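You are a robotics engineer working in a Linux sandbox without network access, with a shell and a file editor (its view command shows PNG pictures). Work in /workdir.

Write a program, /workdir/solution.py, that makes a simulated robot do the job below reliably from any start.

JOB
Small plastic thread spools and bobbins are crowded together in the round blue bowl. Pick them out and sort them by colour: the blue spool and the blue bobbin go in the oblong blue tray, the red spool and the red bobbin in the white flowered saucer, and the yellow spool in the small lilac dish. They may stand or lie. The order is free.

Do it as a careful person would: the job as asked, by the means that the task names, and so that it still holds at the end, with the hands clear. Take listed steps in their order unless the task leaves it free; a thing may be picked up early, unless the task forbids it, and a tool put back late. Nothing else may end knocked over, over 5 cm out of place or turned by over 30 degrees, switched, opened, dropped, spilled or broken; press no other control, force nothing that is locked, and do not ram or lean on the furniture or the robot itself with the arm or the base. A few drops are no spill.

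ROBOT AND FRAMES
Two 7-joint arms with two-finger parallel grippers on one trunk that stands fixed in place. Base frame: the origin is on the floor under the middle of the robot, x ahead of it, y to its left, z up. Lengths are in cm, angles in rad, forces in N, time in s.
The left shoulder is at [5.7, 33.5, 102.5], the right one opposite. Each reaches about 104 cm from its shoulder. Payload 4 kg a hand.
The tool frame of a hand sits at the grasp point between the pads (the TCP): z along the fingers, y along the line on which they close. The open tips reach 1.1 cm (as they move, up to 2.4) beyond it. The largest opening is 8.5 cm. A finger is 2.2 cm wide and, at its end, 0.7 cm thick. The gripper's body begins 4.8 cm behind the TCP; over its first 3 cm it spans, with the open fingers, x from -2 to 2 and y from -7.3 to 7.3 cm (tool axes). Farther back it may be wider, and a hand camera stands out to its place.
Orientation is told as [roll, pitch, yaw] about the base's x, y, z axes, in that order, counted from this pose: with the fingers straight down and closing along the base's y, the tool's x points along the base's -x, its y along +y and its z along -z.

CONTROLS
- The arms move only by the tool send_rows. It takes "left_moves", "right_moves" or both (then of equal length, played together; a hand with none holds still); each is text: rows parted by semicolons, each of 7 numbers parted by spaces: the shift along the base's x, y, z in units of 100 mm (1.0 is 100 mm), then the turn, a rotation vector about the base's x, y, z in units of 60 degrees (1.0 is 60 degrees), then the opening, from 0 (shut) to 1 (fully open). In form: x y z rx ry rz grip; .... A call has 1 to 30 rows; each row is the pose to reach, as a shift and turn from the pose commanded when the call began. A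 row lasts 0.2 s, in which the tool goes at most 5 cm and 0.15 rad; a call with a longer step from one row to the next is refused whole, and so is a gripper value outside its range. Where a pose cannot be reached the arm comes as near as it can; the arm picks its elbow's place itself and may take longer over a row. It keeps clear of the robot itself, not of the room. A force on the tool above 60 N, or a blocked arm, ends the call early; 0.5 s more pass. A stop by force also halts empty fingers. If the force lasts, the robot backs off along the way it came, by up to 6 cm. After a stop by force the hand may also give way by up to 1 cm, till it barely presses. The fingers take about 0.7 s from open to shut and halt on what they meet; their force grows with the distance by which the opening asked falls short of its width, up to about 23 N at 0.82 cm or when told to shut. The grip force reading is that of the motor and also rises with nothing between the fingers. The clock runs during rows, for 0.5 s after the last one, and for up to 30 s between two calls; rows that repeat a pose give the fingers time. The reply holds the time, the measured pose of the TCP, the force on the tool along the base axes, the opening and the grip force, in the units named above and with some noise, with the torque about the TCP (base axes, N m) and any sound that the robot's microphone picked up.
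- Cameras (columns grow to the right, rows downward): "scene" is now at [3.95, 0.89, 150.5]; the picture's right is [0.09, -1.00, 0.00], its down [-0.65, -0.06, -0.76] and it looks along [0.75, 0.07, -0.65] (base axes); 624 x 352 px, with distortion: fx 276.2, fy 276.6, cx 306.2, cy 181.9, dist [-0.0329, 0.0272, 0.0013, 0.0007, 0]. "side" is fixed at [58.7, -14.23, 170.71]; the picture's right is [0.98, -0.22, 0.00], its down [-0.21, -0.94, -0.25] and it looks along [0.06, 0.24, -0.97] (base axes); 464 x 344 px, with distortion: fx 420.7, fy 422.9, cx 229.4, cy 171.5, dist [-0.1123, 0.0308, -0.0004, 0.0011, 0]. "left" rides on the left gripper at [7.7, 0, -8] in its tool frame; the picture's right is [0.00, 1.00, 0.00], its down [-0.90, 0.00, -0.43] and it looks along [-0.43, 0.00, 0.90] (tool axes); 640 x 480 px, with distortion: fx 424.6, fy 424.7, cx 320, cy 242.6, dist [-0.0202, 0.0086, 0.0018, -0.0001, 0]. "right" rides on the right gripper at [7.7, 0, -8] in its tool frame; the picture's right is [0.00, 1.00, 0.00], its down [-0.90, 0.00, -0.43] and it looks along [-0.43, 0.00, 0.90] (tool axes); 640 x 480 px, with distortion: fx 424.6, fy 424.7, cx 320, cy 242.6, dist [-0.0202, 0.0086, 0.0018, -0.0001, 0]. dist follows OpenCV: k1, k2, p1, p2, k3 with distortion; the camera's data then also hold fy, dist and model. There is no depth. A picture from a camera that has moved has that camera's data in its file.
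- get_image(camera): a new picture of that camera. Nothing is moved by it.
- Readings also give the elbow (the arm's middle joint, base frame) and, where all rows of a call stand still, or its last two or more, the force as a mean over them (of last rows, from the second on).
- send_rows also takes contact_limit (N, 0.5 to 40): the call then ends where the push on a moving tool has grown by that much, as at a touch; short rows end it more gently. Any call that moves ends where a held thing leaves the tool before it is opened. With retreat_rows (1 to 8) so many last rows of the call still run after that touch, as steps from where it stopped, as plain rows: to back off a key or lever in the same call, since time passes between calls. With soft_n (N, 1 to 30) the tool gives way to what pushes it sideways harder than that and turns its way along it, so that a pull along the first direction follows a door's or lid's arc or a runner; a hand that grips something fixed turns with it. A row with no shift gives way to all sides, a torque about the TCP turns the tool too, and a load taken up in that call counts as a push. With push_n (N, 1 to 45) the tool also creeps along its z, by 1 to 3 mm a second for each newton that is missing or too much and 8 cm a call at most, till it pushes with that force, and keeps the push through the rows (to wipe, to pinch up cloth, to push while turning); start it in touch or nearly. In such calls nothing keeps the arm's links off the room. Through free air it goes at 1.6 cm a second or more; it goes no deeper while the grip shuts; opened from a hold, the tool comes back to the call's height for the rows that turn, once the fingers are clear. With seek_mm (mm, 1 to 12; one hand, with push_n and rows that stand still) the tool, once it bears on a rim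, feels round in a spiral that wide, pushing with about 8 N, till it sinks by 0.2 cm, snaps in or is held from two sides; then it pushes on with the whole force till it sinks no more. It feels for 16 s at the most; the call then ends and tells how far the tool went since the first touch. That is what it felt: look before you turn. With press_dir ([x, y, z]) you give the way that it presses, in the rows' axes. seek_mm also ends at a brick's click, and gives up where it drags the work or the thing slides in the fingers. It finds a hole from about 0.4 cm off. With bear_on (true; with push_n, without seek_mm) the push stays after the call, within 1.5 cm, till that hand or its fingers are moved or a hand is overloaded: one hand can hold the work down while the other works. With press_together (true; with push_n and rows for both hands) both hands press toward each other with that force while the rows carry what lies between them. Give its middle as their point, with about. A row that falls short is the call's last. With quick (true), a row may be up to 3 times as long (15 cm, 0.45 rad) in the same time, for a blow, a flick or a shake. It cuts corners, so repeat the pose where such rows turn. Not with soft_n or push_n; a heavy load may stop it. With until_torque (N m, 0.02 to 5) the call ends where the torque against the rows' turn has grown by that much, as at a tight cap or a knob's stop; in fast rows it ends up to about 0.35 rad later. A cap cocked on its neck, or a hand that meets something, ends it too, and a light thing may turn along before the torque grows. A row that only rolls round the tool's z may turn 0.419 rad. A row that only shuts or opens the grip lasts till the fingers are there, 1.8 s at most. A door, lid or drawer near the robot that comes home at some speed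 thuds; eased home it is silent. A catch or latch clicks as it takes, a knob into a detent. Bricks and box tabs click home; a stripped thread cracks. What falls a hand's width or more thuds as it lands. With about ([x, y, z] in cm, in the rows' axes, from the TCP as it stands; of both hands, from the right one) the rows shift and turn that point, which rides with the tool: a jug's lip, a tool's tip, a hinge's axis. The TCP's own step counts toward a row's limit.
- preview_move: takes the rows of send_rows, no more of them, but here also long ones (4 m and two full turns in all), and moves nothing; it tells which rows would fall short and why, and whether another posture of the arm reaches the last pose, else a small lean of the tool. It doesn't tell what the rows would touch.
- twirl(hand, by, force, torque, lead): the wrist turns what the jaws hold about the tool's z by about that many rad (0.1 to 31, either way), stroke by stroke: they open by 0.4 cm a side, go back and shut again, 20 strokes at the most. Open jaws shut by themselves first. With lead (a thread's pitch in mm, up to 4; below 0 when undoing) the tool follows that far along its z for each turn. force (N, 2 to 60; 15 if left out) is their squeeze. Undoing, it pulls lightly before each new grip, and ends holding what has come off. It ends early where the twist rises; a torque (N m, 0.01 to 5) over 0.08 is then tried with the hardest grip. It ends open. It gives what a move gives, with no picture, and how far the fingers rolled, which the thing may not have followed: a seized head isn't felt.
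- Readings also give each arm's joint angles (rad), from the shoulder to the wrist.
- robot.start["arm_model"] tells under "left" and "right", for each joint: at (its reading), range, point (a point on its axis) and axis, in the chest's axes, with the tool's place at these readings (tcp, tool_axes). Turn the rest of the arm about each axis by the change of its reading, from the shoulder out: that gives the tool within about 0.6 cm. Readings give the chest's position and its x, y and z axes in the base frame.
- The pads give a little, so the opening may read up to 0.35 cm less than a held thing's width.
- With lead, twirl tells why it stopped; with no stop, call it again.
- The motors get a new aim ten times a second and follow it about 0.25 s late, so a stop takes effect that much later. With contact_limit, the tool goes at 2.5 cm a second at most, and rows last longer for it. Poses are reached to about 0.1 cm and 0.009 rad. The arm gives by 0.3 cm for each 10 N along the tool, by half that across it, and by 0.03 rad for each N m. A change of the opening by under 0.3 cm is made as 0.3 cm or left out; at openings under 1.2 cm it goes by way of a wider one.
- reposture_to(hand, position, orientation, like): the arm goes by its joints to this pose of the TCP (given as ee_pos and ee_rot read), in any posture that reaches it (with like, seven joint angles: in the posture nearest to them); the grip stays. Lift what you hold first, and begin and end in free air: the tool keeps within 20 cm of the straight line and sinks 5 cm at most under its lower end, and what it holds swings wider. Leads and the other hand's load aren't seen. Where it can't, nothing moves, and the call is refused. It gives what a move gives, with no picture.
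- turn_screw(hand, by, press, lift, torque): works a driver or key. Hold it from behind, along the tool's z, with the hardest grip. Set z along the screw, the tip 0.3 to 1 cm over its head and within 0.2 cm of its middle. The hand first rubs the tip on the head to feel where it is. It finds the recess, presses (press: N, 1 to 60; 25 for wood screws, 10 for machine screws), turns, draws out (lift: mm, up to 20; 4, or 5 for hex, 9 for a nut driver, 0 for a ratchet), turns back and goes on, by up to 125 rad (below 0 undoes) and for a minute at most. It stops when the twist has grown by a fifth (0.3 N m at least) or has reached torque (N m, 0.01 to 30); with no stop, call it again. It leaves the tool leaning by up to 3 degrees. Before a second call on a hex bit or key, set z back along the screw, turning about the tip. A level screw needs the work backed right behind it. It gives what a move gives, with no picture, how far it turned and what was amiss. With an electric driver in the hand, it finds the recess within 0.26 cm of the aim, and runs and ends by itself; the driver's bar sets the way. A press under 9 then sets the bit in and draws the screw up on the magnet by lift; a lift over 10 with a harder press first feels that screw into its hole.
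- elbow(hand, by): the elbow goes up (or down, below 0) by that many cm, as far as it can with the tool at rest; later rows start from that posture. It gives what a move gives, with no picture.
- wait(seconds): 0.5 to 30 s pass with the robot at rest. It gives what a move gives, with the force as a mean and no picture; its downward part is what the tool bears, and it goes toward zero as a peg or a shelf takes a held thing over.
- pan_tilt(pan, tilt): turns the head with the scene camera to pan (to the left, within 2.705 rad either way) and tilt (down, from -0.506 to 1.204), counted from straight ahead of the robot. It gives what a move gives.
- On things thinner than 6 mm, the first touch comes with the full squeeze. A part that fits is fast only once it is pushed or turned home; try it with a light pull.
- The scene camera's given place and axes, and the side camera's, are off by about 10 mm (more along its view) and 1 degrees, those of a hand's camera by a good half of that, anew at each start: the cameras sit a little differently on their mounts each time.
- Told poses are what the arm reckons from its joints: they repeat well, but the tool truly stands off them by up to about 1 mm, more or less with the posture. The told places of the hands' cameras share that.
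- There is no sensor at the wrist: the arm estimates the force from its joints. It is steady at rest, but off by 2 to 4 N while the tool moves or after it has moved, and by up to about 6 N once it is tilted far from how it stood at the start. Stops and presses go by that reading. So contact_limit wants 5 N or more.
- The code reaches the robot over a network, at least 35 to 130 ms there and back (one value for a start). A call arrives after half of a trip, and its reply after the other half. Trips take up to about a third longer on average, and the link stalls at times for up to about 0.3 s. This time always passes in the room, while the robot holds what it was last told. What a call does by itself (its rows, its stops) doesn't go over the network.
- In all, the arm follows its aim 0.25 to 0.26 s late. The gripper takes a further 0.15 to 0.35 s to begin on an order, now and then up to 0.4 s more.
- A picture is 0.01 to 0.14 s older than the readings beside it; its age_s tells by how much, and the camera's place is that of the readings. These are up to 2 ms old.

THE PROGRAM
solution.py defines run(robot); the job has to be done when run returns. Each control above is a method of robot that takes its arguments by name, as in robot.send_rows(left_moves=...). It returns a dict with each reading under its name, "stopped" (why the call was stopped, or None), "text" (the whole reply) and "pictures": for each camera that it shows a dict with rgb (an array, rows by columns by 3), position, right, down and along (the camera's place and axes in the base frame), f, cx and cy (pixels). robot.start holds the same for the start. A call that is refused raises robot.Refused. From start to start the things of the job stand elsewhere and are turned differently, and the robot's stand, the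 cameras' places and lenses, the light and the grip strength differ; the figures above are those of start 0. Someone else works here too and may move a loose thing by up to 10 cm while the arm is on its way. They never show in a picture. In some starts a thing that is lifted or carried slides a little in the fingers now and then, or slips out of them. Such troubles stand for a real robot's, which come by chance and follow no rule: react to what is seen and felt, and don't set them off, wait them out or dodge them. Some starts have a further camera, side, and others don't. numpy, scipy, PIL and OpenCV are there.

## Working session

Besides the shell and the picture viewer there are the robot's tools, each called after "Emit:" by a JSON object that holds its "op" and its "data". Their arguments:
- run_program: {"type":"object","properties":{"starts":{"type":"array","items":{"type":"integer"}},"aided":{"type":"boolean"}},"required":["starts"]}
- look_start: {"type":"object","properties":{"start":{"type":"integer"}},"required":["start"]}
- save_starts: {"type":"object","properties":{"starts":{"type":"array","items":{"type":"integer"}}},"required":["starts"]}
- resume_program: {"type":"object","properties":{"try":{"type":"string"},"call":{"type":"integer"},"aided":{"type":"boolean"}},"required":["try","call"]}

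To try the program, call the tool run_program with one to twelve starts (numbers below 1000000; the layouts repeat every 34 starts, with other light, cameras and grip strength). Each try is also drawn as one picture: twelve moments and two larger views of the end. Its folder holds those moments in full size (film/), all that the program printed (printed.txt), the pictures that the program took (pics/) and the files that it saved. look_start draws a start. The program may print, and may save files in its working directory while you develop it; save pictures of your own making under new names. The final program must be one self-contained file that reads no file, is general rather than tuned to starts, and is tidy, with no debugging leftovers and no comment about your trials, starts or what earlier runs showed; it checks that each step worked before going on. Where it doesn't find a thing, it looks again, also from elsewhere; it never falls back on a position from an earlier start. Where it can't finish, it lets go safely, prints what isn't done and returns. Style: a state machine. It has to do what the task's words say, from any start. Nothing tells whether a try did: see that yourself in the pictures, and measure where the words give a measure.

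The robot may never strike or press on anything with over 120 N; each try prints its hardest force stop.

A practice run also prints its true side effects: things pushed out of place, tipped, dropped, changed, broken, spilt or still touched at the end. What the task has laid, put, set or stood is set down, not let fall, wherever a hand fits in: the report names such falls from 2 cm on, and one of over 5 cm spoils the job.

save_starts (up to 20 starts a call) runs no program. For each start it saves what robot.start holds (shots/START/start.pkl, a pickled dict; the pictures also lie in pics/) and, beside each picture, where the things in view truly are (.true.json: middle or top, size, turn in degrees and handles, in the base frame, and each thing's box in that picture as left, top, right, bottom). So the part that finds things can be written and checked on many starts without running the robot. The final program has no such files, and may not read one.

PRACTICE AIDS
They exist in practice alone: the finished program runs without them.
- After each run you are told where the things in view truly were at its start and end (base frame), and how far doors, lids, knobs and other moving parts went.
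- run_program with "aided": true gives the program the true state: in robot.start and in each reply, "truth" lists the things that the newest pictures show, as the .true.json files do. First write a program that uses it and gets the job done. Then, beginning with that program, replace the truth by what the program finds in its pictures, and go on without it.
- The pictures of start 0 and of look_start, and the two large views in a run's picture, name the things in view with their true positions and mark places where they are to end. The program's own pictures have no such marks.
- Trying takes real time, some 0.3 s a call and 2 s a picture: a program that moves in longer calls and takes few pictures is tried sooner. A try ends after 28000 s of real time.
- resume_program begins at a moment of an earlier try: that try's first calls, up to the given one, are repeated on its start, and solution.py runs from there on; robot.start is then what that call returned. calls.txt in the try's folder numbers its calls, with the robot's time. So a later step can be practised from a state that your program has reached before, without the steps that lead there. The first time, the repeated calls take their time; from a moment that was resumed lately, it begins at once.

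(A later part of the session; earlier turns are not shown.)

```bash
cd /workdir/dev; cat see1.py
```

```text
# ------------------------------------------------------------------ pictures

@dataclass(eq=False)
class Lens:
    """What has been learnt about one hand camera: its turn and shift on the mount, its colour cast."""
    mount: np.ndarray = field(default_factory=lambda: np.zeros(6))
    gain: np.ndarray = field(default_factory=lambda: np.ones(3))


class Chart:
    """A square grid on a level plane; columns run along x and rows along y."""

    def __init__(self, middle, width, cell):
        self.cell, self.size = cell, int(width / cell)
        self.corner = middle - np.array([width / 2, width / 2, 0])

    def point(self, column, row):
        return self.corner + np.array([column, row, 0]) * self.cell


def sample(image, pixels):
    values = cv2.remap(image, pixels.astype(np.float32).reshape(1, -1, 2), None, cv2.INTER_LINEAR)
    return values.reshape(pixels.shape[:-1] + image.shape[2:])


class View:
    """One picture of a hand camera, freed of distortion, with the means to measure in it."""

    def __init__(self, picture, lens, tool, opening):
        self.lens, self.tool, self.opening = lens, tool, opening
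        self.matrix = np.array([[picture["f"], 0, picture["cx"]],
                                [0, picture.get("fy", picture["f"]), picture["cy"]], [0, 0, 1]])
        self.raw = cv2.undistort(picture["rgb"], self.matrix, np.array(picture.get("dist", np.zeros(5))))
        self.told_axes = np.array([picture["right"], picture["down"], picture["along"]]).T
        self.told_at = np.array(picture["position"])
        self.develop()

    def remount(self):
        self.axes = self.told_axes @ Rotation.from_rotvec(self.lens.mount[:3]).as_matrix()
        self.at = self.told_at + self.told_axes @ self.lens.mount[3:]

    def develop(self):
        """Applies what is known of the lens, and marks the pixels that the fingers leave free."""
        self.remount()
        self.rgb = cv2.GaussianBlur((self.raw * self.lens.gain).astype(np.float32), (0, 0), 0.7)
        self.free = np.zeros(self.raw.shape[:2], np.float32)
        self.free[2:-2, 2:-2] = 1
        fingers = gripper_points(self.opening)[:-4]
        for part in (fingers[fingers[:, 1] > 0], fingers[fingers[:, 1] <= 0]):
            self.paint(self.free, self.tool.place(part), 8 if self.lens.mount.any() else 35)
        self.shade = np.log(self.rgb + 10)
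        hue, saturation, value = cv2.split(cv2.cvtColor(self.rgb / 255, cv2.COLOR_RGB2HSV))
        self.threads = {colour: np.float32((np.abs(wrap(hue - middle)) < leeway) & (saturation > least) & (value > 0.06))
                        for colour, (middle, leeway, least) in THREAD_HUES.items()}

    def paint(self, mask, points, margin):
        """Clears a mask within the outline of some points and a margin of pixels round it."""
        hull = cv2.convexHull(np.clip(self.pixels(points), -2000, 2000).astype(np.int32))
        cv2.fillConvexPoly(mask, hull, 0)
        cv2.polylines(mask, [hull], True, 0, 2 * margin)

    def pixels(self, points):
        rays = (points - self.at) @ self.axes @ self.matrix.T
        return rays[..., :2] / np.maximum(rays[..., 2:], 0.5)

    def scale(self, point):
        """Pixels to the cm at a point."""
        return self.matrix[0, 0] / max(1.0, (point - self.at) @ self.axes[:, 2])

    def slope(self, point):
        """How far the line of sight to a point is off the vertical."""
        return math.degrees(math.acos(unit(self.at - point)[2]))

    def frames(self, points):
        return sample(self.free, self.pixels(points)) > 0.99

    def on_level(self, pixels, height):
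        rays = np.c_[pixels, np.ones(len(pixels))] @ np.linalg.inv(self.matrix).T @ self.axes.T
        return self.at + rays * ((height - self.at[2]) / np.minimum(rays[:, 2:], -0.05))

    def middle(self, height):
        return self.on_level(self.matrix[None, :2, 2], height)[0]

    def chart(self, height, cell):
        """A chart of what the picture shows of a level."""
        middle = self.middle(height)
        return Chart(middle, 2.0 * np.linalg.norm(middle - self.at), cell)

    def from_above(self, image, chart):
        """An image as it would look from straight above if everything lay on the chart's level."""
        to_rays = np.column_stack([chart.cell * np.eye(3)[:, :2], chart.corner - self.at])
        return cv2.warpPerspective(image, self.matrix @ self.axes.T @ to_rays, (chart.size, chart.size),
                                   flags=cv2.INTER_LINEAR | cv2.WARP_INVERSE_MAP)


# ------------------------------------------------------------------ calibration on the table's grain

def wood_mask(view):
    red, green, blue = cv2.split(cv2.GaussianBlur(view.rgb, (0, 0), 1.3))
    wood = (red > 1.25 * blue + 4) & (red > 0.95 * green) & (red > 45) & (view.free > 0)
    return cv2.erode(wood.astype(np.uint8), np.ones((7, 7), np.uint8)).astype(np.float32)


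def grain(view, chart):
    """The fine pattern of the bare table top from above, and where it is valid."""
    mask = wood_mask(view)
    shade = view.from_above(np.log(view.raw.mean(2, dtype=np.float32) + 10) * mask, chart)
    weight = view.from_above(mask, chart)
    fine, coarse = (cv2.GaussianBlur(shade, (0, 0), s) / (cv2.GaussianBlur(weight, (0, 0), s) + 1e-4)
                    for s in (1.0, 4.0))
    return (fine - coarse) * (weight > 0.99), weight > 0.99


def table_height(first, second):
    """The level on which the grain of two views coincides, or None."""
    lowest_camera = min(first.at[2], second.at[2])
    best, height = 0.25, None
    for level in np.arange(lowest_camera - 65, lowest_camera - 15, 0.4):
        chart = Chart((first.middle(level) + second.middle(level)) / 2, 45, 0.2)
        (a, valid_a), (b, valid_b) = grain(first, chart), grain(second, chart)
        both = valid_a & valid_b
        if both.sum() > 2000:
            match = cv2.matchTemplate(a * both, (b * both)[2:-2, 2:-2], cv2.TM_CCORR_NORMED).max()
            if match > best:
                best, height = match, level
    return height


def grain_matches(first, second, chart, reach, half=20):
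    """Pairs of chart points at which two charts of the grain show the same patch."""
    pairs = []
    span = half + reach
    for row in range(span, chart.size - span, 24):
        for column in range(span, chart.size - span, 24):
            patch = np.s_[row - half:row + half + 1, column - half:column + half + 1]
            if min(first[1][patch].mean(), second[1][patch].mean()) < 0.85:
                continue
            window = second[0][row - span:row + span + 1, column - span:column + span + 1]
            score = cv2.matchTemplate(window, first[0][patch], cv2.TM_CCOEFF_NORMED)
            r, c = np.unravel_index(score.argmax(), score.shape)
            if score[r, c] < 0.65 or min(r, c) == 0 or max(r, c) == 2 * reach:
                continue
            s = score[r - 1:r + 2, c - 1:c + 2]
            twist = (s[2, 2] + s[0, 0] - s[2, 0] - s[0, 2]) / 4
            curve = np.array([[s[1, 2] + s[1, 0] - 2 * s[1, 1], twist],
                              [twist, s[2, 1] + s[0, 1] - 2 * s[1, 1]]])
            if np.linalg.eigvalsh(curve)[1] < -0.006:
                fine = np.linalg.solve(curve, [s[1, 0] - s[1, 2], s[0, 1] - s[2, 1]]) / 2
                pairs.append((chart.point(column, row),
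                              chart.point(column + c - reach + fine[0], row + r - reach + fine[1])))
    return np.array(pairs)


def calibrate(views, middle):
    """Fits the lenses so that all views show the grain near a point of the table in the same place.

    Returns the table's height, or None if the views do not agree well enough.
    """
    lenses = list(dict.fromkeys(view.lens for view in views))
    guess = np.r_[np.zeros(6 * len(lenses)), middle[2]]
    links = []

    def misfit(x):
        mounts = x[:-1].reshape(-1, 6)
        for lens, mount in zip(lenses, mounts):
            lens.mount = mount
        for view in views:
            view.remount()
        gaps = [(a.on_level(in_a, x[-1]) - b.on_level(in_b, x[-1]))[:, :2].ravel() * min(1, 4 / len(in_a) ** 0.5)
                for a, in_a, b, in_b in links]
        return np.concatenate([*gaps, 3 * mounts[:, :3].ravel(), 0.05 * mounts[:, 3:].ravel()])

    for reach in (28, 10, 4):
        misfit(guess)
        chart = Chart(np.r_[middle[:2], guess[-1]], 60, 0.1)
        grains = [grain(view, chart) for view in views]
        links.clear()
        for (a, grain_a), (b, grain_b) in itertools.combinations(zip(views, grains), 2):
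            pairs = grain_matches(grain_a, grain_b, chart, reach)
            if len(pairs) >= 3:
                links.append((a, a.pixels(pairs[:, 0]), b, b.pixels(pairs[:, 1])))
        if len(links) < len(views):
            return None
        guess = least_squares(misfit, guess, loss="soft_l1", f_scale=0.05, x_scale="jac", max_nfev=30).x
    if np.median(np.abs(misfit(guess))) > 0.08:
        return None
    for lens in lenses:
        wood = np.vstack([view.raw[wood_mask(view) > 0] for view in views if view.lens is lens])
        lens.gain = WOOD_COLOUR / np.median(wood, axis=0)
    for view in views:
        view.develop()
    return guess[-1]
```

```bash
cd /workdir/dev; cat see2.py
```

```text
# ------------------------------------------------------------------ outlines

def trace_edges(view, image, points, tangents, reach):
    """Looks square to an outline, up to `reach` off it, for the strongest step in an image.

    Returns each step's pixel, the direction looked along, and the step's height (NaN if not in view).
    """
    start = view.pixels(points)
    normals = (view.pixels(points + 0.05 * tangents) - start)[:, ::-1] * [1, -1]
    normals /= np.linalg.norm(normals, axis=1, keepdims=True) + 1e-9
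    span = math.ceil(reach * view.scale(points.mean(0)) + 1.5)
    steps = np.arange(-span, span + 0.1, 0.5)
    probes = start[:, None] + steps[:, None] * normals[:, None]
    values = np.atleast_3d(sample(image, probes))
    rise = np.linalg.norm(values[:, 6:] - values[:, :-6], axis=2)
    seen = sample(view.free, probes).min(1) > 0.99
    return start + steps[3 + rise.argmax(1), None] * normals, normals, np.where(seen, rise.max(1), np.nan)


def fit_outline(view, image, outline, guess, reaches, least_step, prior=lambda x: []):
    """Fits the parameters of an outline to the edges in an image, looking less far in each round.

    outline(x) gives points, their tangents, and which of them face the camera.
    Returns the parameters, the share of points in view, and the share of those that lie on an edge.
    """
    def misses(x):
        return ((view.pixels(outline(x)[0]) - found) * normals).sum(1) / view.scale(points.mean(0))

    for reach in [*reaches, None]:
        points, tangents, shown = outline(guess)
        found, normals, rise = trace_edges(view, image, points, tangents, reach or 0.3)
        strong = shown & (rise > least_step)
        if reach and strong.sum() >= 8:
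            guess = least_squares(lambda x: np.r_[misses(x)[strong], prior(x)], guess,
                                  loss="cauchy", f_scale=reach / 4, max_nfev=8).x
    in_view = (shown & np.isfinite(rise)).sum()
    return guess, in_view / shown.sum(), (strong & (np.abs(misses(guess)) < 0.15)).sum() / max(in_view, 1)


# ------------------------------------------------------------------ finding vessels

def vessel_outline(vessel, view):
    """A vessel's silhouette: its rim or, where the outer wall shows, its foot."""
    turn = np.array([heading(vessel.yaw), heading(vessel.yaw + 90)])
    around = 6.0 * np.array([heading(angle)[:2] for angle in range(0, 360, 5)])
    core = np.clip(around, np.negative(VESSEL_CORE[vessel.name]), VESSEL_CORE[vessel.name])
    normals = (around - core) / np.linalg.norm(around - core, axis=1, keepdims=True) @ turn
    radius, height = vessel.wall[-1]
    rim = vessel.foot + core @ turn + radius * normals + (height - 0.1) * UP
    foot = vessel.foot + core @ turn + VESSEL_FOOT[vessel.name] * normals
    foot_shows = ((view.on_level(view.pixels(foot), rim[0, 2]) - rim) * normals).sum(1) > 0
    return np.where(foot_shows[:, None], foot, rim), np.cross(UP, normals), np.ones(len(rim), bool)


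def locate_vessel(view, name, table, warmth):
    """The place where a patch of the vessel's shape and tint stands out most from the wood, or None."""
    chart = view.chart(table + VESSEL_WALL[name][-1][1], 0.25)
    red, green, blue = cv2.split(np.log(view.rgb + 5))
    redness, leeway, blueness, darkest, brightest = VESSEL_TINT[name]
    tinted = ((np.hypot((red - green - redness) / leeway, (blue - green - blueness) / 0.15) < 1)
              & (view.rgb[..., 1] > darkest) & (view.rgb[..., 1] < brightest))
    tinted, evidence = (view.from_above(image.astype(np.float32) * view.free, chart)
                        for image in (tinted, 0.5 * tinted + np.where(warmth < 0.08, 0.5, -1.0)))
    grid = chart.cell * np.dstack([*np.mgrid[-36:37, -36:37][::-1], np.zeros((73, 73))])
    best, found = 0.5, None
    for yaw in range(0, 180, 10) if any(VESSEL_CORE[name]) else (0,):
        out = Vessel(name, np.zeros(3), yaw).from_core(grid) - VESSEL_WALL[name][-1][0]
        inside, around = ((part / part.sum()).astype(np.float32) for part in (out < 0, (out > 0) & (out < 1.4)))
        score = cv2.filter2D(evidence, -1, inside - around, borderType=cv2.BORDER_CONSTANT)
        score *= cv2.filter2D(tinted, -1, inside, borderType=cv2.BORDER_CONSTANT) > 0.22
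        _, top, _, where = cv2.minMaxLoc(score)
        if top > best:
            best, found = top, Vessel(name, np.r_[chart.point(*where)[:2], table], yaw)
    return found


def update_vessel(world, view, name):
    """Enters a vessel where this view shows it, or strikes it out if its known place is seen to be bare."""
    red, _, blue = cv2.split(view.rgb)
    warmth = (red - blue) / (red + blue + 160)
    known = world.vessels.get(name)
    best = 0.0
    for rough in (known, locate_vessel(view, name, world.table, warmth)):
        if rough is None or view.slope(rough.foot) > 45:
            continue

        def build(x):
            return Vessel(name, np.r_[x[:2], world.table], rough.yaw + 10 * x[2] * any(VESSEL_CORE[name]))

        start = np.r_[rough.foot[:2], 0.0]
        x, in_view, on_edge = fit_outline(view, warmth, lambda x: vessel_outline(build(x), view), start,
                                          (1.0, 0.5, 0.3), 0.035, lambda x: 0.03 * (x - start))
        if min(in_view, on_edge) > 0.62 and in_view * on_edge > best:
            best, world.vessels[name] = in_view * on_edge, build(x)
        elif rough is known and in_view > 0.35 and (on_edge < 0.4 or np.linalg.norm(x - start) > 1.2):
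            del world.vessels[name]


# ------------------------------------------------------------------ finding reels

def circle_outline(reel, along, radius, eye=None):
    """A circle round a reel's axis. With an eye given, only the half that faces it counts."""
    points = reel.ring(along, radius)
    outward = (points - reel.centre - along * reel.axis) / radius
    shown = np.ones(len(points), bool) if eye is None else outward @ unit(eye - reel.centre) > 0.1
    return points, np.cross(reel.axis, outward), shown


def joined(*outlines):
    return tuple(np.concatenate(part) for part in zip(*outlines))


def face_outline(reel, end):
    """The bore and the rim of the flange at one end."""
    return joined(*(circle_outline(reel, end * reel.length / 2, r) for r in (REEL_SIZE[reel.kind][2], reel.radius)))


def reel_outline(reel, eye):
    """All edges of a reel that an eye can see: flanges, bore, and both sides of the thread."""
    _, length, bore, winding, flange = REEL_SIZE[reel.kind]
    parts = []
    for end in (-1, 1):
        facing = end * unit(eye - reel.centre - end * length / 2 * reel.axis) @ reel.axis
        points, tangents, _ = circle_outline(reel, end * length / 2, bore)
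        parts += [(points[::2], tangents[::2], np.full(12, facing > 0.35)),
                  circle_outline(reel, end * length / 2, reel.radius, None if facing > 0.15 else eye),
                  circle_outline(reel, end * (length / 2 - flange), reel.radius if facing > 0 else winding, eye)]
    side = unit(np.cross(reel.axis, eye - reel.centre))
    for sign in (-1, 1):
        points = reel.centre + sign * winding * side + np.linspace(-0.3, 0.3, 8)[:, None] * length * reel.axis
        parts.append((points, np.tile(reel.axis, (8, 1)), np.ones(8, bool)))
    return joined(*parts)


def thread_patch(reel, eye, world):
    """Points on a reel's thread, and the area that each of them shows to an eye."""
    _, length, _, winding, flange = REEL_SIZE[reel.kind]
    half = length / 2 - flange
    along = np.repeat(np.linspace(0.1 - half, half - 0.1, 9), 24)
    points = np.vstack([reel.ring(level, winding) for level in along[::24]])
    sight = unit(eye - reel.centre)
    facing = (points - reel.centre - along[:, None] * reel.axis) @ sight / winding
    rise = sight @ reel.axis
    clear_of_flange = (half - along * np.sign(rise)) * facing > (reel.radius - winding + 0.06) * abs(rise)
    shown = (facing > 0.1) & clear_of_flange & world.in_sight(points, eye, reel)
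    return points, facing * shown * 4 * np.pi * winding * half / len(points)


def thread_votes(view, reel, world):
    """For each colour, the area in pixels that it takes of the reel's thread in this view."""
    points, area = thread_patch(reel, view.at, world)
    area = area * view.frames(points) * view.scale(reel.centre) ** 2
    return Counter({colour: area @ sample(mask, view.pixels(points)) for colour, mask in view.threads.items()})


def dark_holes(view, height):
    """Points of a level where a small dark spot is ringed by grey or white."""
    chart = view.chart(height, 0.08)
    distance = np.hypot(*np.mgrid[-9:10, -9:10]) * chart.cell
    face = cv2.erode(view.from_above(view.rgb.min(2) * view.free, chart),
                     ((distance > 0.47) & (distance < 0.68)).astype(np.uint8))
    hole = cv2.GaussianBlur(view.from_above(view.rgb.mean(2), chart), (0, 0), 1.5)
    contrast = (face - hole) / (face + 20) * (face > 35)
    rows, columns = np.nonzero((contrast > 0.12) & (contrast == cv2.dilate(contrast, np.ones((11, 11)))))
    return [chart.point(columns[i], rows[i]) for i in np.argsort(-contrast[rows, columns])[:20]]


def standing_reels(view, world):
    """The reels that stand on a flange, found by the bore and the rim of the upper one."""
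    seeds = dark_holes(view, world.table + 3.5) + [r.centre + r.length / 2 * UP for r in world.reels if r.upright]
    found = []
    for seed in filter(view.frames, seeds):
        best, choice = 0.5, None
        for kind, (radius, length, bore, _, _) in REEL_SIZE.items():
            top = view.on_level(view.pixels(seed[None]), world.table + length)[0]
            top = view.on_level(view.pixels(seed[None]), world.ground(top) + length)[0]

            def build(x):
                return Reel(kind, np.r_[x, top[2] - length / 2], UP)

            x, _, on_bore = fit_outline(view, view.shade, lambda x: circle_outline(build(x), length / 2, bore),
                                        top[:2], (0.2, 0.1), 0.2)
            _, in_view, on_rim = fit_outline(view, view.shade, lambda x: circle_outline(build(x), length / 2, radius),
                                             x, (), 0.06)
            if on_rim > best and on_rim + on_bore > 1.25 and in_view > 0.5 and view.slope(top) < 52:
                best, choice = on_rim, build(x)
        if choice and all(np.linalg.norm(choice.centre - other.centre) > 1.2 for other in found):
            found.append(choice)
    return found


def fallen_reel(view, world, blob, mask):
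    """The lying or leaning reel that best explains a blob of thread colour, or None."""
    spread = view.on_level(blob, world.table + 1.5)
    middle = spread.mean(0)
    area = len(blob) / view.scale(middle) ** 2
    long_way = bearing_of(np.linalg.eigh(np.cov(spread[:, :2].T))[1][:, 1])
    kind = "spool" if area > 2.6 else "bobbin"
    best, found = 0.45, None

    def build(x):
        yaw, pitch = 20 * x[2:]
        reel = Reel(kind, middle, heading(yaw) * math.cos(math.radians(pitch)) + UP * math.sin(math.radians(pitch)))
        return replace(reel, centre=np.r_[x[:2], world.ground(middle) + reel.half_height])

    for turn, pitch in itertools.product((0, 90), (0, -20, 20, -40, 40, -58, 58)):
        x = np.array([0, 0, long_way + turn, pitch]) / 20
        x[:2] = view.on_level(blob.mean(0)[None], build(x).centre[2])[0, :2]
        for _ in range(2):
            points, shown = thread_patch(build(x), view.at, World())
            if shown.any():
                seen_middle = view.on_level(np.array([blob.mean(0), shown @ view.pixels(points) / shown.sum()]),
                                            build(x).centre[2])
                x[:2] += (seen_middle[0] - seen_middle[1])[:2]
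        if shown @ sample(mask, view.pixels(points)) < 0.45 * max(area, shown.sum()):
            continue
        x, in_view, on_edge = fit_outline(view, view.shade, lambda x: reel_outline(build(x), view.at), x,
                                          (0.5, 0.25, 0.12), 0.15)
        points, shown = thread_patch(build(x), view.at, world)
        covered = shown @ sample(mask, view.pixels(points))
        score = on_edge * covered / max(area, shown.sum(), 0.1) ** 0.5 / max(area, 0.1) ** 0.5
        if in_view > 0.85 and on_edge > 0.6 and score > best:
            best, found = score, build(x)
    return found


def fallen_reels(view, world):
    """The reels that do not stand, found by patches of thread that no standing reel accounts for."""
    open_ground = view.free.copy()
    for reel in world.reels:
        if reel.upright and view.slope(reel.centre) < 70:
            view.paint(open_ground, reel.points(), 3)
    found = []
    for mask in view.threads.values():
        patches = cv2.morphologyEx((mask * open_ground).astype(np.uint8), cv2.MORPH_OPEN, np.ones((3, 3)))
        count, labels, stats, middles = cv2.connectedComponentsWithStats(patches)
        for label in range(1, count):
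            middle = view.on_level(middles[label][None], world.table + 1.5)[0]
            area = stats[label, cv2.CC_STAT_AREA] / view.scale(middle) ** 2
            if 0.6 < area < 20 and view.slope(middle) < 45:
                found.append(fallen_reel(view, world, np.argwhere(labels == label)[:, ::-1].astype(float), mask))
    return [reel for reel in found if reel]


def update_reels(world, view, seen, standing):
    """Merges the standing, or the fallen, reels of a view into the world. Returns their entries."""
    entries = []
    for reel in seen:
        same = next((known for known in world.reels if known.kind == reel.kind and known not in entries
                     and np.linalg.norm(known.centre - reel.centre) < 1.0), None)
        if same:
            same.centre, same.axis = reel.centre, reel.axis
        else:
            world.reels.append(reel)
        entries.append(same or reel)
    for known in [reel for reel in world.reels if reel not in entries]:
        top = known.centre + known.half_height * UP + 0.9 * np.array([heading(a) for a in range(0, 360, 45)])
        if not known.upright:
            top = np.vstack([top, known.centre + np.outer((-0.8, 0.8), known.length * known.axis) + 1.5 * UP])
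        in_plain_view = (view.slope(known.centre) < 40 and view.frames(top).all()
                         and world.in_sight(top, view.at, known).all())
        displaced = any(known.distance(entry.centre) < 0.3 for entry in entries)
        if displaced or (in_plain_view and known.upright == standing):
            world.reels.remove(known)
    return entries


def absorb(world, view):
    """Brings the world up to date with a view. Returns the reels that it shows."""
    for name in VESSEL_WALL:
        update_vessel(world, view, name)
    shown = update_reels(world, view, standing_reels(view, world), True)
    shown += update_reels(world, view, fallen_reels(view, world), False)
    for reel in shown:
        reel.votes.update(thread_votes(view, reel, world))
    return shown


def settle_in_hand(view, held):
    """The held reel as the view shows it, in case it has slid; unchanged where its flange is not seen."""
    def build(x):
        turn = Rotation.from_euler("y", 20 * x[2], degrees=True)
        return replace(held, centre=held.centre + (x[0], 0, x[1]), axis=turn.apply(held.axis))

    best, settled = 0.7, held
    down = -UP @ view.tool.axes
    for slide in (0.0, 0.5, 1.0, 1.5) if held.axis[2] > 0.6 else ():
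        x, in_view, on_edge = fit_outline(view, view.shade, lambda x: face_outline(build(x).out_of_hand(view.tool), -1),
                                          slide * np.array([down[0], down[2], 0]), (0.3, 0.15, 0.08), 0.08,
                                          lambda x: [0.3 * x[2]])
        if in_view > 0.6 and on_edge > best:
            best, settled = on_edge + 0.05, build(x)
    return settled
```

```bash
cd /workdir/dev; cat plan.py
```

```text
# ------------------------------------------------------------------ planning

@dataclass
class Grip:
    """A way to take or leave a reel: the tool's pose and the opening with which it comes or goes."""
    pose: Pose
    opening: float
    clearance: float
    cost: float


class Planner:
    """Chooses one hand's poses for looking, picking, carrying and setting down."""

    def __init__(self, world, shoulder):
        self.world = world
        self.shoulder = shoulder

    def outward(self, point):
        return bearing_of(point - self.shoulder)

    def reaches(self, pose, lift=0.0):
        """Whether the arm gets there, and that much higher, with its elbow up and its wrist bent down."""
        fingers = pose.axes[:, 2]
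        for rise in {0.0, lift}:
            arm = pose.at + rise * UP - WRIST_TO_TCP * fingers - self.shoulder
            span = np.linalg.norm(arm)
            if not 35.0 < span < WRIST_REACH:
                return False
            droop = (math.acos((FOREARM ** 2 + span ** 2 - UPPER_ARM ** 2) / (2 * FOREARM * span))
                     - math.asin(arm[2] / span))
            if fingers @ (heading(bearing_of(arm)) * math.sin(droop) + UP * math.cos(droop)) > -0.27:
                return False
        return True

    def route(self, start, end):
        """Poses along a straight line, leaning more or less on the way where the arm needs it."""
        poses = []
        for t in np.linspace(0, 1, 7)[1:-1]:
            pose = start.toward(end, t)
            options = (replace(pose, lean=pose.lean + more) for more in sorted(range(-24, 25, 3), key=abs))
            poses.append(next(filter(self.reaches, options), pose))
        return poses + [end] if any(p.lean != start.toward(end, t).lean
                                    for p, t in zip(poses, np.linspace(0, 1, 7)[1:])) else [end]

    def aimed(self, target, distance, swing, lean):
        """The pose of a given attitude whose camera has a target in the middle of its picture."""
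        pose = Pose(np.zeros(3), self.outward(target) + swing, lean)
        along = replace(pose, lean=lean - CAMERA_PITCH).axes[:, 2]
        return pose.shifted(target - distance * along - pose.place(CAMERA_AT))

    def viewpoint(self, target, eye):
        """A pose with the camera at `eye` and the target well within its picture, or None."""
        best, found = math.inf, None
        for swing, lean in itertools.product(range(-90, 91, 15), range(-5, 50, 5)):
            pose = Pose(np.zeros(3), self.outward(target) + swing, lean)
            sight = unit(target - eye) @ pose.axes
            above = math.degrees(math.atan2(sight[0], sight[2])) + CAMERA_PITCH
            aside = math.degrees(math.asin(sight[1]))
            cost = math.hypot(above, aside) + 0.1 * abs(swing)
            if -12 < above < 20 and abs(aside) < 27 and cost < best:
                pose = pose.shifted(eye - pose.place(CAMERA_AT))
                if pose.at[2] > self.world.table + SAFE_HEIGHT and self.reaches(pose):
                    best, found = cost, pose
        return found

    def overhead(self, target, height):
        """A pose that looks down on a target from as nearly straight above as the arm can, or None."""
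        eyes = (np.r_[(target - back * heading(self.outward(target)))[:2], self.world.table + height]
                for back in range(0, 26, 2))
        return next(filter(None, (self.viewpoint(target, eye) for eye in eyes)), None)

    def side_views(self, reel):
        """Poses that look at a reel's thread from the side, those that see most of it first."""
        options = []
        for azimuth in range(0, 360, 30):
            eye = np.r_[(reel.centre + 16.0 * heading(azimuth))[:2], self.world.table + 21.0]
            pose = self.viewpoint(reel.centre, eye)
            if pose:
                shown = thread_patch(reel, eye, self.world)[1].sum()
                options.append((0.001 * abs(pose.bearing - self.outward(pose.at)) - shown, pose))
        return [pose for _, pose in sorted(options, key=lambda option: option[0])]

    def swept_clearance(self, points, skip=None, wall_grace=0.15):
        """Clearance of points that come straight down to where they are."""
        swept = np.concatenate([points + rise * UP for rise in (0.0, 0.8, 1.8)], axis=-2)
        return self.world.clearance(swept, skip, wall_grace)

    def grasp_poses(self, reel):
        """Poses that have a reel squarely between the fingers, clear of the ground, each with a cost."""
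        u, v = across(reel.axis)
        width = 2 * reel.radius
        tall = reel.kind == "spool" and reel.upright
        ground = self.world.ground(reel.centre)
        for angle in np.radians(np.arange(0, 360, 10)):
            closing = math.cos(angle) * u + math.sin(angle) * v
            swing = wrap(bearing_of(closing) + 90 - self.outward(reel.centre))
            if abs(closing[2]) > 0.4 or abs(swing) > 100:
                continue
            for lean, along in itertools.product(range(-5, 45, 5), (1.1, 1.7) if tall else (0.0,)):
                pose = Pose(reel.centre + along * np.sign(reel.axis[2]) * reel.axis,
                            self.outward(reel.centre) + swing, lean, -math.degrees(math.asin(closing[2])))
                fingers = pose.axes[:, 2]
                pose = pose.shifted(fingers * ((1.6 if tall else 1.1) - tip_reach(width)))
                sunk = ground + 0.2 - pose.place(gripper_points(width))[:, 2].min()
                pose = pose.shifted(max(sunk, 0) * UP)
                bite = (pose.at - reel.centre) @ fingers + tip_reach(width)
                if (tall or bite > (-0.2 if reel.upright else 0.3)) and self.reaches(pose, 8.0):
                    yield pose, along + 0.05 * abs(lean) + 0.06 * abs(pose.roll) + 0.006 * abs(swing)

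    def grasp(self, reel, vessel):
        """The best grip on a reel from which this hand can also set it down in a vessel, or None."""
        width = 2 * reel.radius
        margins = (1.5, 0.9) if reel.kind == "spool" else (0.9, 0.6)
        shifts = np.array(list(itertools.product((0, -0.35, 0.35, -0.7, 0.7), (0, -0.4, 0.4))))
        best, deliverable = None, {}
        for pose, base_cost in sorted(self.grasp_poses(reel), key=lambda option: option[1]):
            if best and base_cost - 10 * (margins[0] / 2 + 0.1) - 1.0 > best.cost:
                break
            held = reel.in_hand(pose)
            attitude = tuple(np.round(held.axis, 2))
            if attitude not in deliverable:
                deliverable[attitude] = any(self.release_poses(held, vessel.spots()[:1], (0, -45, 45)))
            if not deliverable[attitude]:
                continue
            for margin in margins:
                aside = shifts[:, 1] * margin / 2
                offsets = shifts[:, :1] * heading(pose.bearing) + aside[:, None] * pose.axes[:, 1]
                gaps = self.swept_clearance(pose.place(gripper_points(width + margin)) + offsets[:, None], reel)
                costs = (base_cost - 10 * np.minimum(gaps, margin / 2 + 0.1 - np.abs(aside))
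                         - np.minimum(gaps, 1.0) + 4 * shifts[:, 0] ** 2)
                i = costs.argmin()
                if best is None or costs[i] < best.cost:
                    best = Grip(pose.shifted(offsets[i]), width + margin, gaps[i], costs[i])
        return best

    def release_poses(self, held, spots, swings):
        """Poses within reach in which the held reel stands on a spot or, failing that, lies on it."""
        slope = -math.degrees(math.atan2(held.axis[0], held.axis[2]))
        if -15 <= slope <= 50:
            attitudes = [(slope + tilt, 0, abs(tilt)) for tilt in ((0,) if held.kind == "spool" else (0, 8, -8))]
        else:
            level = (slope + 130) % 180 - 40
            attitudes = [(lean, roll, abs(lean - level) + abs(roll))
                         for lean in np.clip(level + np.array([0, 12, -12]), -15, 50) for roll in (0, -12, 12)]
        for spot, swing, (lean, roll, tilt) in itertools.product(spots, swings, attitudes):
            pose = Pose(np.zeros(3), self.outward(spot) + swing, lean, roll)
            placed = held.out_of_hand(pose)
            pose = pose.shifted(spot + placed.half_height * UP - placed.centre)
            if self.reaches(pose, 8.0):
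                yield pose, 0.15 * tilt + 0.006 * abs(swing)

    def release(self, held, vessel, start, leave_room):
        """The best way to set the held reel down in a vessel, coming from `start`, or None."""
        width = 2 * held.radius
        body = held.points()
        options = []
        for pose, cost in self.release_poses(held, vessel.spots(), range(-90, 91, 15)):
            off_middle = np.linalg.norm((pose.place(held.centre) - vessel.foot)[:2])
            cost += abs(off_middle - 2.4) if leave_room else 0.15 * off_middle
            cost += 0.004 * abs(pose.bearing - start.bearing) + 0.05 * np.linalg.norm(pose.at - start.at)
            body_gap = self.swept_clearance(pose.place(body), wall_grace=1.0)
            for margin in (1.2, 0.7):
                gap = min(body_gap, self.swept_clearance(pose.place(gripper_points(width + margin)), wall_grace=0.4))
                options.append(Grip(pose, width + margin, gap, cost - 10 * min(gap, 0.8) - min(gap, 1.4) - margin))
        options = sorted(options, key=lambda option: option.cost)[:24]
        for option in options:
            option.cost += max(0.0, self.carry_height(start, option.pose, held) - option.pose.at[2] - 4.5)
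        return min(options, key=lambda option: option.cost, default=None)

    def passing_height(self, start, end, points):
        """The lowest TCP height at which tool points pass over everything between two poses."""
        count = 2 + int(np.linalg.norm(end.at - start.at) + abs(end.bearing - start.bearing) / 10)
        path = np.vstack([start.toward(end, t).at_height(0).place(points) for t in np.linspace(0, 1, count)])
        height = self.world.table + 4.5 - path[:, 2].min()
        while self.world.clearance(path + height * UP) < 0.7:
            height += 0.4
        return height

    def carry_height(self, start, end, held):
        return self.passing_height(start, end, np.vstack([held.points(), gripper_points(2 * held.radius)]))
```

```bash
cd /workdir/dev; cat job.py; cat devlog.py; cat data.py
```

```text
# ------------------------------------------------------------------ motion

class Arm:
    """One arm with its camera: moves it between poses and keeps its commanded pose."""

    def __init__(self, robot, name, world):
        self.robot, self.name, self.world = robot, name, world
        self.reading = robot.start
        model = robot.start["arm_model"][name]
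        self.planner = Planner(world, np.add(model["point"][1], robot.start["chest position"]))
        self.lens = Lens()
        self.opening = self.read("opening")
        self.pose = self.measured_pose()
        self.parked = False

    def read(self, what):
        return self.reading[f"{self.name}_{what}"]

    def measured_pose(self):
        axes = Rotation.from_euler("xyz", self.read("ee_rot")).as_matrix() * [-1, 1, -1]
        bearing, roll, pitch = Rotation.from_matrix(axes * [1, -1, -1]).as_euler("ZXY", degrees=True)
        return Pose(np.array(self.read("ee_pos")), bearing, -pitch, roll)

    def view(self):
        picture = self.robot.get_image(camera=self.name)["pictures"][self.name]
        return View(picture, self.lens, self.measured_pose(), self.read("opening"))

    def rows(self, poses):
        grip = min(1.0, self.opening / FULL_OPENING)
        rows = []
        for pose in poses:
            turn = Rotation.from_matrix(pose.axes @ self.pose.axes.T).as_rotvec(degrees=True)
            rows.append(" ".join(f"{n:.5f}" for n in [*(pose.at - self.pose.at) / 10, *turn / 60, grip]))
        return "; ".join(rows)

    def follow(self, poses, step=3.5, rest=0, **options):
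        """Goes through poses in straight lines. Returns why it stopped short, or None."""
        self.parked = False
        path, last = [], self.pose
        for pose in poses:
            turn = math.hypot(pose.bearing - last.bearing, abs(pose.lean - last.lean) + abs(pose.roll - last.roll))
            count = max(1, math.ceil(np.linalg.norm(pose.at - last.at) / step), math.ceil(turn / 7.0))
            path += [last.toward(pose, (i + 1) / count) for i in range(count)]
            last = pose
        path += [last] * rest
        for first in range(0, len(path), 30):
            part = path[first:first + 30]
            self.reading = self.robot.send_rows(**{f"{self.name}_moves": self.rows(part)}, **options)
            self.pose, measured = part[-1], self.measured_pose()
            turn_missed = Rotation.from_matrix(measured.axes @ self.pose.axes.T).magnitude()
            if self.reading["stopped"] or np.linalg.norm(measured.at - self.pose.at) > 0.6 or turn_missed > 0.08:
                self.pose = measured
                return self.reading["stopped"] or "the arm fell short"
        return None

    def set_opening(self, opening):
        self.opening = opening
        return self.follow([self.pose], rest=2)

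    def rise(self):
        """Draws the hand straight up, clear of everything on the table."""
        if self.world.table is not None and self.pose.at[2] < self.world.table + SAFE_HEIGHT - 0.1:
            self.follow([self.pose.at_height(self.world.table + SAFE_HEIGHT)], step=1.5)

    def travel(self, pose, opening=FULL_OPENING):
        """Takes the empty hand to a pose at a safe height. Returns whether it got there."""
        for _ in range(2):
            self.rise()
            self.opening = opening
            if not self.follow(self.planner.route(self.pose, pose), rest=2):
                return True
            self.park()
        return False

    def park(self):
        """Takes the hand aside and puts the arm into its plain, elbow-up posture."""
        if self.parked:
            return
        home = Pose(np.array([48.0, 42.0 * HANDS[self.name], 103.0]), 0.0, 10.0)
        self.rise()
        if self.pose.at[2] < home.at[2] - 5:
            self.follow(self.planner.route(self.pose, home))
        posture = np.array([-math.radians(self.planner.outward(home.at)), 0.25, 0, 1.6, 0, 1.1, 0])
        if np.abs(self.read("joint angles") - posture).max() > 0.6 or np.linalg.norm(self.pose.at - home.at) > 2:
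            orientation = Rotation.from_matrix(home.axes * [-1, 1, -1]).as_euler("xyz")
            self.reading = self.robot.reposture_to(hand=self.name, position=home.at.tolist(),
                                                   orientation=orientation.tolist(), like=posture.tolist())
            self.pose = self.measured_pose()
        self.parked = True


# ------------------------------------------------------------------ the job

class Sorter:
    """The state machine. Each state is a method that returns the next state, or None at the end."""

    def __init__(self, robot):
        self.robot = robot
        self.world = World()
        self.arms = {name: Arm(robot, name, self.world) for name in HANDS}
        self.arm = None  # the one that is at work
        self.job = None
        self.reel = None  # the reel in question, while it is on the table
        self.held = None  # the same in the tool's frame, while it is in the hand
        self.grip = None
        self.release = None
        self.repeats = 0  # of the present step, after something has changed
        self.picks = Counter()
        self.surveys = 0
        self.unsearched = []
        self.checked = False

    def run(self):
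        state = self.survey
        try:
            for _ in range(MOST_STATES):
                state = state()
                if state is None:
                    break
        except self.robot.Refused as refusal:
            print("The robot refused a call:", refusal)
        self.finish()

    # ---- knowledge

    def reel_for(self, job):
        kind, colour, _ = job
        matches = [reel for reel in self.world.reels if (reel.kind, reel.colour) == (kind, colour)]
        return max(matches, key=lambda reel: reel.votes[colour], default=None)

    def is_done(self, job):
        reel, vessel = self.reel_for(job), self.world.vessels.get(job[2])
        return bool(reel and vessel and vessel.holds(reel.centre))

    def infer_last_colour(self, kind):
        """If all reels of a kind but one are known by colour, and one colour is missing, it is that one's."""
        missing = [job[1] for job in JOBS if job[0] == kind and not self.reel_for(job)]
        unknown = [reel for reel in self.world.reels if reel.kind == kind and not reel.colour]
        if len(missing) == len(unknown) == 1 and unknown[0].inspections and not unknown[0].votes["green"]:
            unknown[0].votes[missing[0]] += 41

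    def plan_search(self):
        grid = [np.array([x, y, self.world.table]) for x in (66.0, 84.0) for y in (-34.0, -17.0, 0.0, 17.0, 34.0)]
        here = self.arm.pose.at
        self.unsearched = [np.r_[here[:2], self.world.table]] + sorted(grid, key=lambda p: np.linalg.norm(p - here))

    # ---- shared actions

    def use(self, arm):
        for other in self.arms.values():
            if other is not arm:
                other.park()
        self.arm = arm

    def nearer_arm(self, point):
        return min(self.arms.values(), key=lambda arm: np.linalg.norm(arm.planner.shoulder - point)
                   - 4.0 * (arm is self.arm))

    def look(self):
        """Takes a picture and learns from it. Returns the reels that it shows on the table."""
        view = self.arm.view()
        if self.held:
            self.held = settle_in_hand(view, self.held)
            carried = self.held.out_of_hand(view.tool)
            self.held.votes.update(thread_votes(view, carried, self.world))
            view.paint(view.free, carried.points(), 14)
        return absorb(self.world, view)

    def look_down_at(self, point, height=23.0):
        pose = self.arm.planner.overhead(point, height)
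        return self.look() if pose and self.arm.travel(pose) else []

    def still_holds(self):
        return self.arm.read("opening") > 2 * self.held.radius - 0.5 and "left the tool" not in str(self.arm.reading["stopped"])

    def carry_to(self, pose):
        """Takes the held reel over a pose, no higher than it must. Returns why it stopped short, or None."""
        arm = self.arm
        height = arm.planner.carry_height(arm.pose, pose, self.held)
        start = arm.pose.at_height(height)
        return arm.follow([start] + arm.planner.route(start, pose.at_height(height)), step=2.0, rest=2)

    def lower_to_touch(self, pose):
        """Lowers the held reel until it bears. Returns how far above the pose that was."""
        arm = self.arm
        if not arm.follow([pose.shifted(1.0 * UP)], step=0.5, contact_limit=6):
            arm.follow([pose.shifted(-1.0 * UP)], step=0.2, contact_limit=5)
        return np.linalg.norm((arm.pose.at - pose.at)[:2]) + arm.pose.at[2] - pose.at[2]

    def let_go(self, opening):
        self.reel = self.held.out_of_hand(self.arm.pose)
        self.held = None
        self.world.reels.append(self.reel)
        self.arm.set_opening(opening)
        self.arm.rise()

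    # ---- states

    def survey(self):
        """Looks over the table with both hands, and finds its height and the cameras' true mounts."""
        self.surveys += 1
        if self.surveys > 3:
            return None
        ahead = (62.0, 66.0, 57.0)[self.surveys - 1]
        views, middle = [], None
        for arm in self.arms.values():
            arm.park()
        for name, side in HANDS.items():
            self.use(self.arms[name])
            arm = self.arm
            arm.lens = Lens()
            for aside in (24.0, 6.0):
                if not arm.travel(Pose(np.array([ahead, side * aside, 104.0]), -15.0 * side, 32.0)):
                    return self.survey
                views.append(arm.view())
            self.world.table = table_height(*views) if middle is None else middle[2]
            if self.world.table is None:
                return self.survey
            middle = np.array([ahead + 5.0, 0.0, self.world.table])
            for swing, lean in ((-70.0 * side, 42.0), (0.0, 10.0), (70.0 * side, 42.0)):
                pose = arm.planner.aimed(middle, 28.0, swing, lean)
                if arm.planner.reaches(pose) and arm.travel(pose):
                    views.append(arm.view())
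        table = calibrate(views, middle)
        if table is None:
            return self.survey
        self.world.table = table
        for view in sorted(views, key=lambda view: -view.at[2]):
            absorb(self.world, view)
        self.plan_search()
        return self.choose

    def choose(self):
        """Picks the next reel and the hand for it, or decides what has to be looked at first."""
        for kind in REEL_SIZE:
            self.infer_last_colour(kind)
        waiting = [job for job in JOBS if not self.is_done(job) and self.picks[job] < MOST_PICKS]
        options = []
        for job in waiting:
            reel, vessel = self.reel_for(job), self.world.vessels.get(job[2])
            if reel and vessel:
                grips = [(arm.planner.grasp(reel, vessel), arm) for arm in self.arms.values()]
                options += [(grip.cost + 0.1 * np.linalg.norm(vessel.foot - arm.planner.shoulder), grip, arm, job)
                            for grip, arm in grips if grip]
                if any(grip and grip.clearance > 0.1 for grip, _ in grips):
                    break
                continue
            unknown = [r for r in self.world.reels if r.kind == job[0] and not r.colour and r.inspections < 3]
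            if unknown and not reel:
                self.reel = min(unknown, key=lambda r: r.inspections)
                return self.inspect
            if self.unsearched:
                return self.search
        if not options:
            return None if self.checked else self.check
        _, _, arm, self.job = min(options, key=lambda option: (option[1].clearance <= 0.1, option[0]))
        self.reel = self.reel_for(self.job)
        self.picks[self.job] += 1
        self.checked = False
        self.use(arm)
        return self.approach

    def inspect(self):
        """Looks at a reel from the side to see the colour of its thread."""
        self.use(self.nearer_arm(self.reel.centre))
        poses = self.arm.planner.side_views(self.reel)
        if poses and self.arm.travel(poses[2 * self.reel.inspections % len(poses)]):
            self.look()
        self.reel.inspections += 1
        return self.choose

    def search(self):
        """Looks at the next part of the table for what is missing."""
        point = self.unsearched.pop(0)
        self.use(self.nearer_arm(point))
        self.look_down_at(point, 30.0)
        return self.choose

    def approach(self):
        """Takes a close look at the reel and its neighbours from above."""
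        self.repeats = 0
        shown = self.look_down_at(self.reel.centre)
        self.plan_search()
        return self.hover if self.reel in shown else self.choose

    def hover(self):
        """Brings the open fingers over the reel, and makes sure that nothing has been moved meanwhile."""
        arm, reel = self.arm, self.reel
        vessel = self.world.vessels.get(self.job[2])
        grip = arm.planner.grasp(reel, vessel) if vessel else None
        self.repeats += 1
        if grip is None or self.repeats > 3:
            return self.choose
        fingers = gripper_points(grip.opening)
        aimed_at = reel.centre
        if not arm.travel(grip.pose.at_height(self.world.table + SAFE_HEIGHT), grip.opening):
            return self.choose
        self.look()
        if reel is not self.reel_for(self.job):
            return self.choose
        shift = (reel.centre - aimed_at) * (1, 1, 0)
        self.grip = replace(grip, pose=grip.pose.shifted(shift))
        room = arm.planner.swept_clearance(self.grip.pose.place(fingers), reel)
        return self.hover if np.linalg.norm(shift) > 0.6 or room < min(grip.clearance, 0.4) - 0.25 else self.descend

    def descend(self):
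        """Lowers the fingers round the reel, feeling for anything in their way."""
        arm, pose = self.arm, self.grip.pose
        clear = arm.planner.passing_height(pose, pose, gripper_points(self.grip.opening))
        if arm.follow([pose.at_height(min(clear, arm.pose.at[2])), pose], step=0.6, contact_limit=6):
            if np.linalg.norm(arm.pose.at - pose.at) > 0.45:
                arm.rise()
                return self.choose
            arm.follow([arm.pose.shifted(0.2 * UP)])
        return self.grasp

    def grasp(self):
        """Shuts the fingers and checks by their opening that they have the reel."""
        arm = self.arm
        arm.set_opening(0.0)
        if not -0.45 < arm.read("opening") - 2 * self.reel.radius < 0.3:
            arm.set_opening(self.grip.opening)
            arm.rise()
            return self.choose
        held = self.reel.in_hand(arm.pose)
        self.held = replace(held, centre=held.centre * (1, 0, 1), axis=unit(held.axis * (1, 0, 1)))
        self.grip = replace(self.grip, pose=arm.pose)
        self.world.reels.remove(self.reel)
        return self.lift

    def lift(self):
        """Lifts the reel just clear of the rim, and looks at how it sits and at its colour."""
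        arm = self.arm
        self.repeats = 0
        height = self.world.table + 4.5 - arm.pose.at_height(0).place(self.held.points())[:, 2].min()
        stopped = arm.follow([arm.pose.at_height(height)], step=1.2, rest=1)
        if not self.still_holds():
            return self.recover
        if stopped:
            return self.put_back
        self.look()
        return self.carry if self.held.colour == self.job[1] else self.put_back

    def carry(self):
        """Carries the reel over its place, and makes sure that the vessel is still where it was."""
        arm, name = self.arm, self.job[2]
        self.repeats += 1
        if self.repeats > 5:
            return self.put_back
        vessel = self.world.vessels.get(name)
        if vessel is None:
            return self.step_back
        more_to_come = any(job[2] == name and job != self.job and not self.is_done(job) for job in JOBS)
        self.release = arm.planner.release(self.held, vessel, arm.pose, more_to_come)
        if self.release is None:
            return self.put_back
        planned = self.held
        stopped = self.carry_to(self.release.pose)
        if not self.still_holds():
            return self.recover
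        if stopped:
            return self.put_back
        self.look()
        now = self.world.vessels.get(name)
        if now is None or np.linalg.norm(now.foot - vessel.foot) > 0.5 or abs(wrap(2 * (now.yaw - vessel.yaw))) > 16:
            return self.carry
        pose = self.release.pose
        room = arm.planner.swept_clearance(pose.place(np.vstack([gripper_points(self.release.opening), planned.points()])),
                                           wall_grace=1.0)
        slid = np.linalg.norm(self.held.centre - planned.centre) > 0.4 or self.held.axis @ planned.axis < 0.99
        return self.carry if slid or room < min(self.release.clearance, 0.4) - 0.25 else self.set_down

    def step_back(self):
        """Draws back with the reel in the hand, so that the camera sees more of where the vessel was."""
        arm = self.arm
        self.carry_to(arm.pose.shifted(-6.0 * heading(arm.pose.bearing)))
        if not self.still_holds():
            return self.recover
        self.look()
        return self.carry if self.job[2] in self.world.vessels else self.put_back

    def set_down(self):
        """Lowers the reel until the vessel bears it, and lets go."""
        too_high = self.lower_to_touch(self.release.pose) > 1.4
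        if not self.still_holds():
            return self.recover
        if too_high:
            self.carry_to(self.arm.pose)
            self.look()
            return self.carry
        self.let_go(self.release.opening)
        return self.verify

    def put_back(self):
        """Sets the reel down where it was taken from."""
        self.carry_to(self.grip.pose)
        if self.still_holds():
            self.lower_to_touch(self.grip.pose)
        if not self.still_holds():
            return self.recover
        self.let_go(self.grip.opening)
        return self.verify

    def recover(self):
        """The reel has left the fingers: draws the hand clear and starts a search from here."""
        self.held = None
        self.plan_search()
        self.arm.rise()
        return self.search

    def verify(self):
        """Looks at the reel that was just set down."""
        self.look_down_at(self.reel.centre)
        self.plan_search()
        return self.choose

    def check(self):
        """Looks once more at every reel that counts as sorted; one that is not seen there no longer does."""
        shown = []
        for job in sorted(JOBS, key=lambda job: job[2] == "saucer"):
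            reel = self.reel_for(job)
            if self.is_done(job) and reel not in shown:
                self.use(self.nearer_arm(reel.centre))
                shown += self.look_down_at(reel.centre)
                if reel not in shown and reel in self.world.reels:
                    self.world.reels.remove(reel)
        self.checked = True
        return self.choose

    def finish(self):
        """Leaves the hands empty and clear, and reports."""
        try:
            if self.held:
                self.put_back()
            for arm in self.arms.values():
                arm.park()
        except self.robot.Refused as refusal:
            print("The robot refused a call:", refusal)
        undone = [f"the {colour} {kind} is not in the {vessel}" for kind, colour, vessel in JOBS
                  if not self.is_done((kind, colour, vessel))]
        print("Not done: " + "; ".join(undone) + "." if undone else "All five are sorted.")


def run(robot):
    Sorter(robot).run()


# ---- development only
import pickle, time, traceback
LOG = []; TRACE = []; STATE = ['']
def run(robot):
    class Proxy:
        def __getattr__(s, n):
            f = getattr(robot, n)
            if n in ('send_rows', 'reposture_to'):
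                def g(**k):
                    r = f(**k); h = k.get('hand') or ('left' if 'left_moves' in k else 'right')
                    snd = [l for l in r['text'].split('\n') if not l.startswith(('left', 'right', 'chest', 'head', 'time', 'stopped'))]
                    TRACE.append(f"    {r['time']:.1f} {n[:4]} {h} pos {r[h+'_ee_pos']} open {r[h+'_opening']} F {r[h+'_wrist_force']} q {np.round(r[h+'_joint angles'],1).tolist()} {(r['stopped'] or '')[:150]} {snd or ''}")
                    return r
                return g
            if n == 'get_image':
                def g(**k):
                    r = f(**k); a = S.arms[k['camera']]; p = dict(r['pictures'][k['camera']])
                    P = a.measured_pose()
                    LOG.append(dict(hand=a.name, tag=STATE[0], pic=p, truth=r.get('truth'), pose=dict(at=P.at, bearing=P.bearing, lean=P.lean, roll=P.roll),
                                    opening=a.read('opening'), time=a.reading['time'], held=S.held and (S.held.kind, S.held.centre, S.held.axis)))
                    TRACE.append(f"    pic {len(LOG)-1}")
                    return r
                return g
            return f
    S = Sorter(Proxy())
    def wrapstate(name):
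        f = getattr(S, name)
        def g():
            STATE[0] = name; t = time.process_time(); TRACE.append(f"{name} {S.job} {S.arm and S.arm.name}")
            if HOOK: HOOK(S, name)
            r = f()
            if name in ('survey', 'inspect', 'search', 'approach', 'hover', 'verify', 'check', 'lift', 'carry'):
                TRACE.append('      W ' + ' | '.join(f"{x.kind[0]} {x.colour} {x.centre.round(1).tolist()}" + ('' if x.axis[2] == 1 else f" ax{x.axis.round(2).tolist()}") for x in S.world.reels))
                TRACE.append('      V ' + ' | '.join(f"{n} {v.foot.round(2).tolist()} {v.yaw:.0f}" for n, v in S.world.vessels.items()))
            if name == 'hover' and S.grip: TRACE.append(f"      G {S.grip.pose.at.round(2)} b{S.grip.pose.bearing:.0f} l{S.grip.pose.lean:.0f} r{S.grip.pose.roll:.0f} o{S.grip.opening:.1f} c{S.grip.clearance:.2f}")
            if name == 'carry' and S.release: TRACE.append(f"      R {S.release.pose.at.round(2)} b{S.release.pose.bearing:.0f} l{S.release.pose.lean:.0f} o{S.release.opening:.1f} c{S.release.clearance:.2f}")
            if S.held: TRACE.append(f"      H {S.held.centre.round(2)} {S.held.axis.round(2)} { {k: round(v) for k, v in S.held.votes.items() if v > 1} }")
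            TRACE.append(f"      cpu {time.process_time()-t:.1f}")
            return r
        setattr(S, name, g)
    for n in 'survey choose inspect search approach hover descend grasp lift carry step_back set_down put_back recover verify check'.split(): wrapstate(n)
    try: S.run()
    except Exception: print(traceback.format_exc()[-900:])
    open('trace.txt', 'w').write('\n'.join(TRACE))
    pickle.dump(LOG, open('log.pkl', 'wb'))
    pickle.dump(({h: a.lens.__dict__ for h, a in S.arms.items()}, S.world.table), open('cal.pkl', 'wb'))
HOOK = None
import pickle,os,sys,glob,time
src=''.join(open('/workdir/dev/'+f).read() for f in os.environ.get('PARTS','core.py see1.py see2.py plan.py job.py').split() if os.path.exists('/workdir/dev/'+f))
open('/tmp/parts.py','w').write(src)
exec(compile(src,'/tmp/parts.py','exec'))
np.set_printoptions(precision=2,suppress=True,linewidth=200)
NAMES={'button bowl':'bowl','flowered saucer':'saucer','lilac dish':'dish','bobbin tray':'tray'}
def mkview(e,lens):
    return View(e['pic'],lens,Pose(**e['pose']),e['opening'])
def load(run,redo=False):
    L=pickle.load(open(run+'/log.pkl','rb')); f='/tmp/'+os.path.basename(run)+'.cal2'
    if redo or not os.path.exists(f):
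        lens={h:Lens() for h in HANDS}; t=time.time()
        vs=[mkview(e,lens[e['hand']]) for e in L if e['tag'] in('survey','cal')]
        z0=table_height(vs[0],vs[1]); t1=time.time()-t
        z=calibrate(vs,np.array([68,0,z0]))
        print(run,round(z0,1),z and round(z,2),[(np.degrees(l.mount[:3]),l.mount[3:],l.gain) for l in lens.values()],round(t1,1),round(time.time()-t-t1,1))
        pickle.dump(({h:l.__dict__ for h,l in lens.items()},z),open(f,'wb'))
    C,z=pickle.load(open(f,'rb'))
    return L,{h:Lens(**c) for h,c in C.items()},z
def true_world(L,z):
    W=World(z)
    for e in L:
        for t in e['truth']:
            if t['name'] in NAMES and 'centre' in t and NAMES[t['name']] not in W.vessels:
                n=NAMES[t['name']]; W.vessels[n]=Vessel(n,np.r_[t['centre'][:2],z],t['yaw']+90)
    return W
def true_reels(e): return [(t['name'].split()[1],np.array(t['centre']),t) for t in e['truth'] if t['name'] in('thread spool','wound bobbin') and 'centre' in t]
def load3(run):
    L=pickle.load(open(run+'/log.pkl','rb')); C,z=pickle.load(open(run+'/cal.pkl','rb'))
    return L,{h:Lens(**c) for h,c in C.items()},z
```

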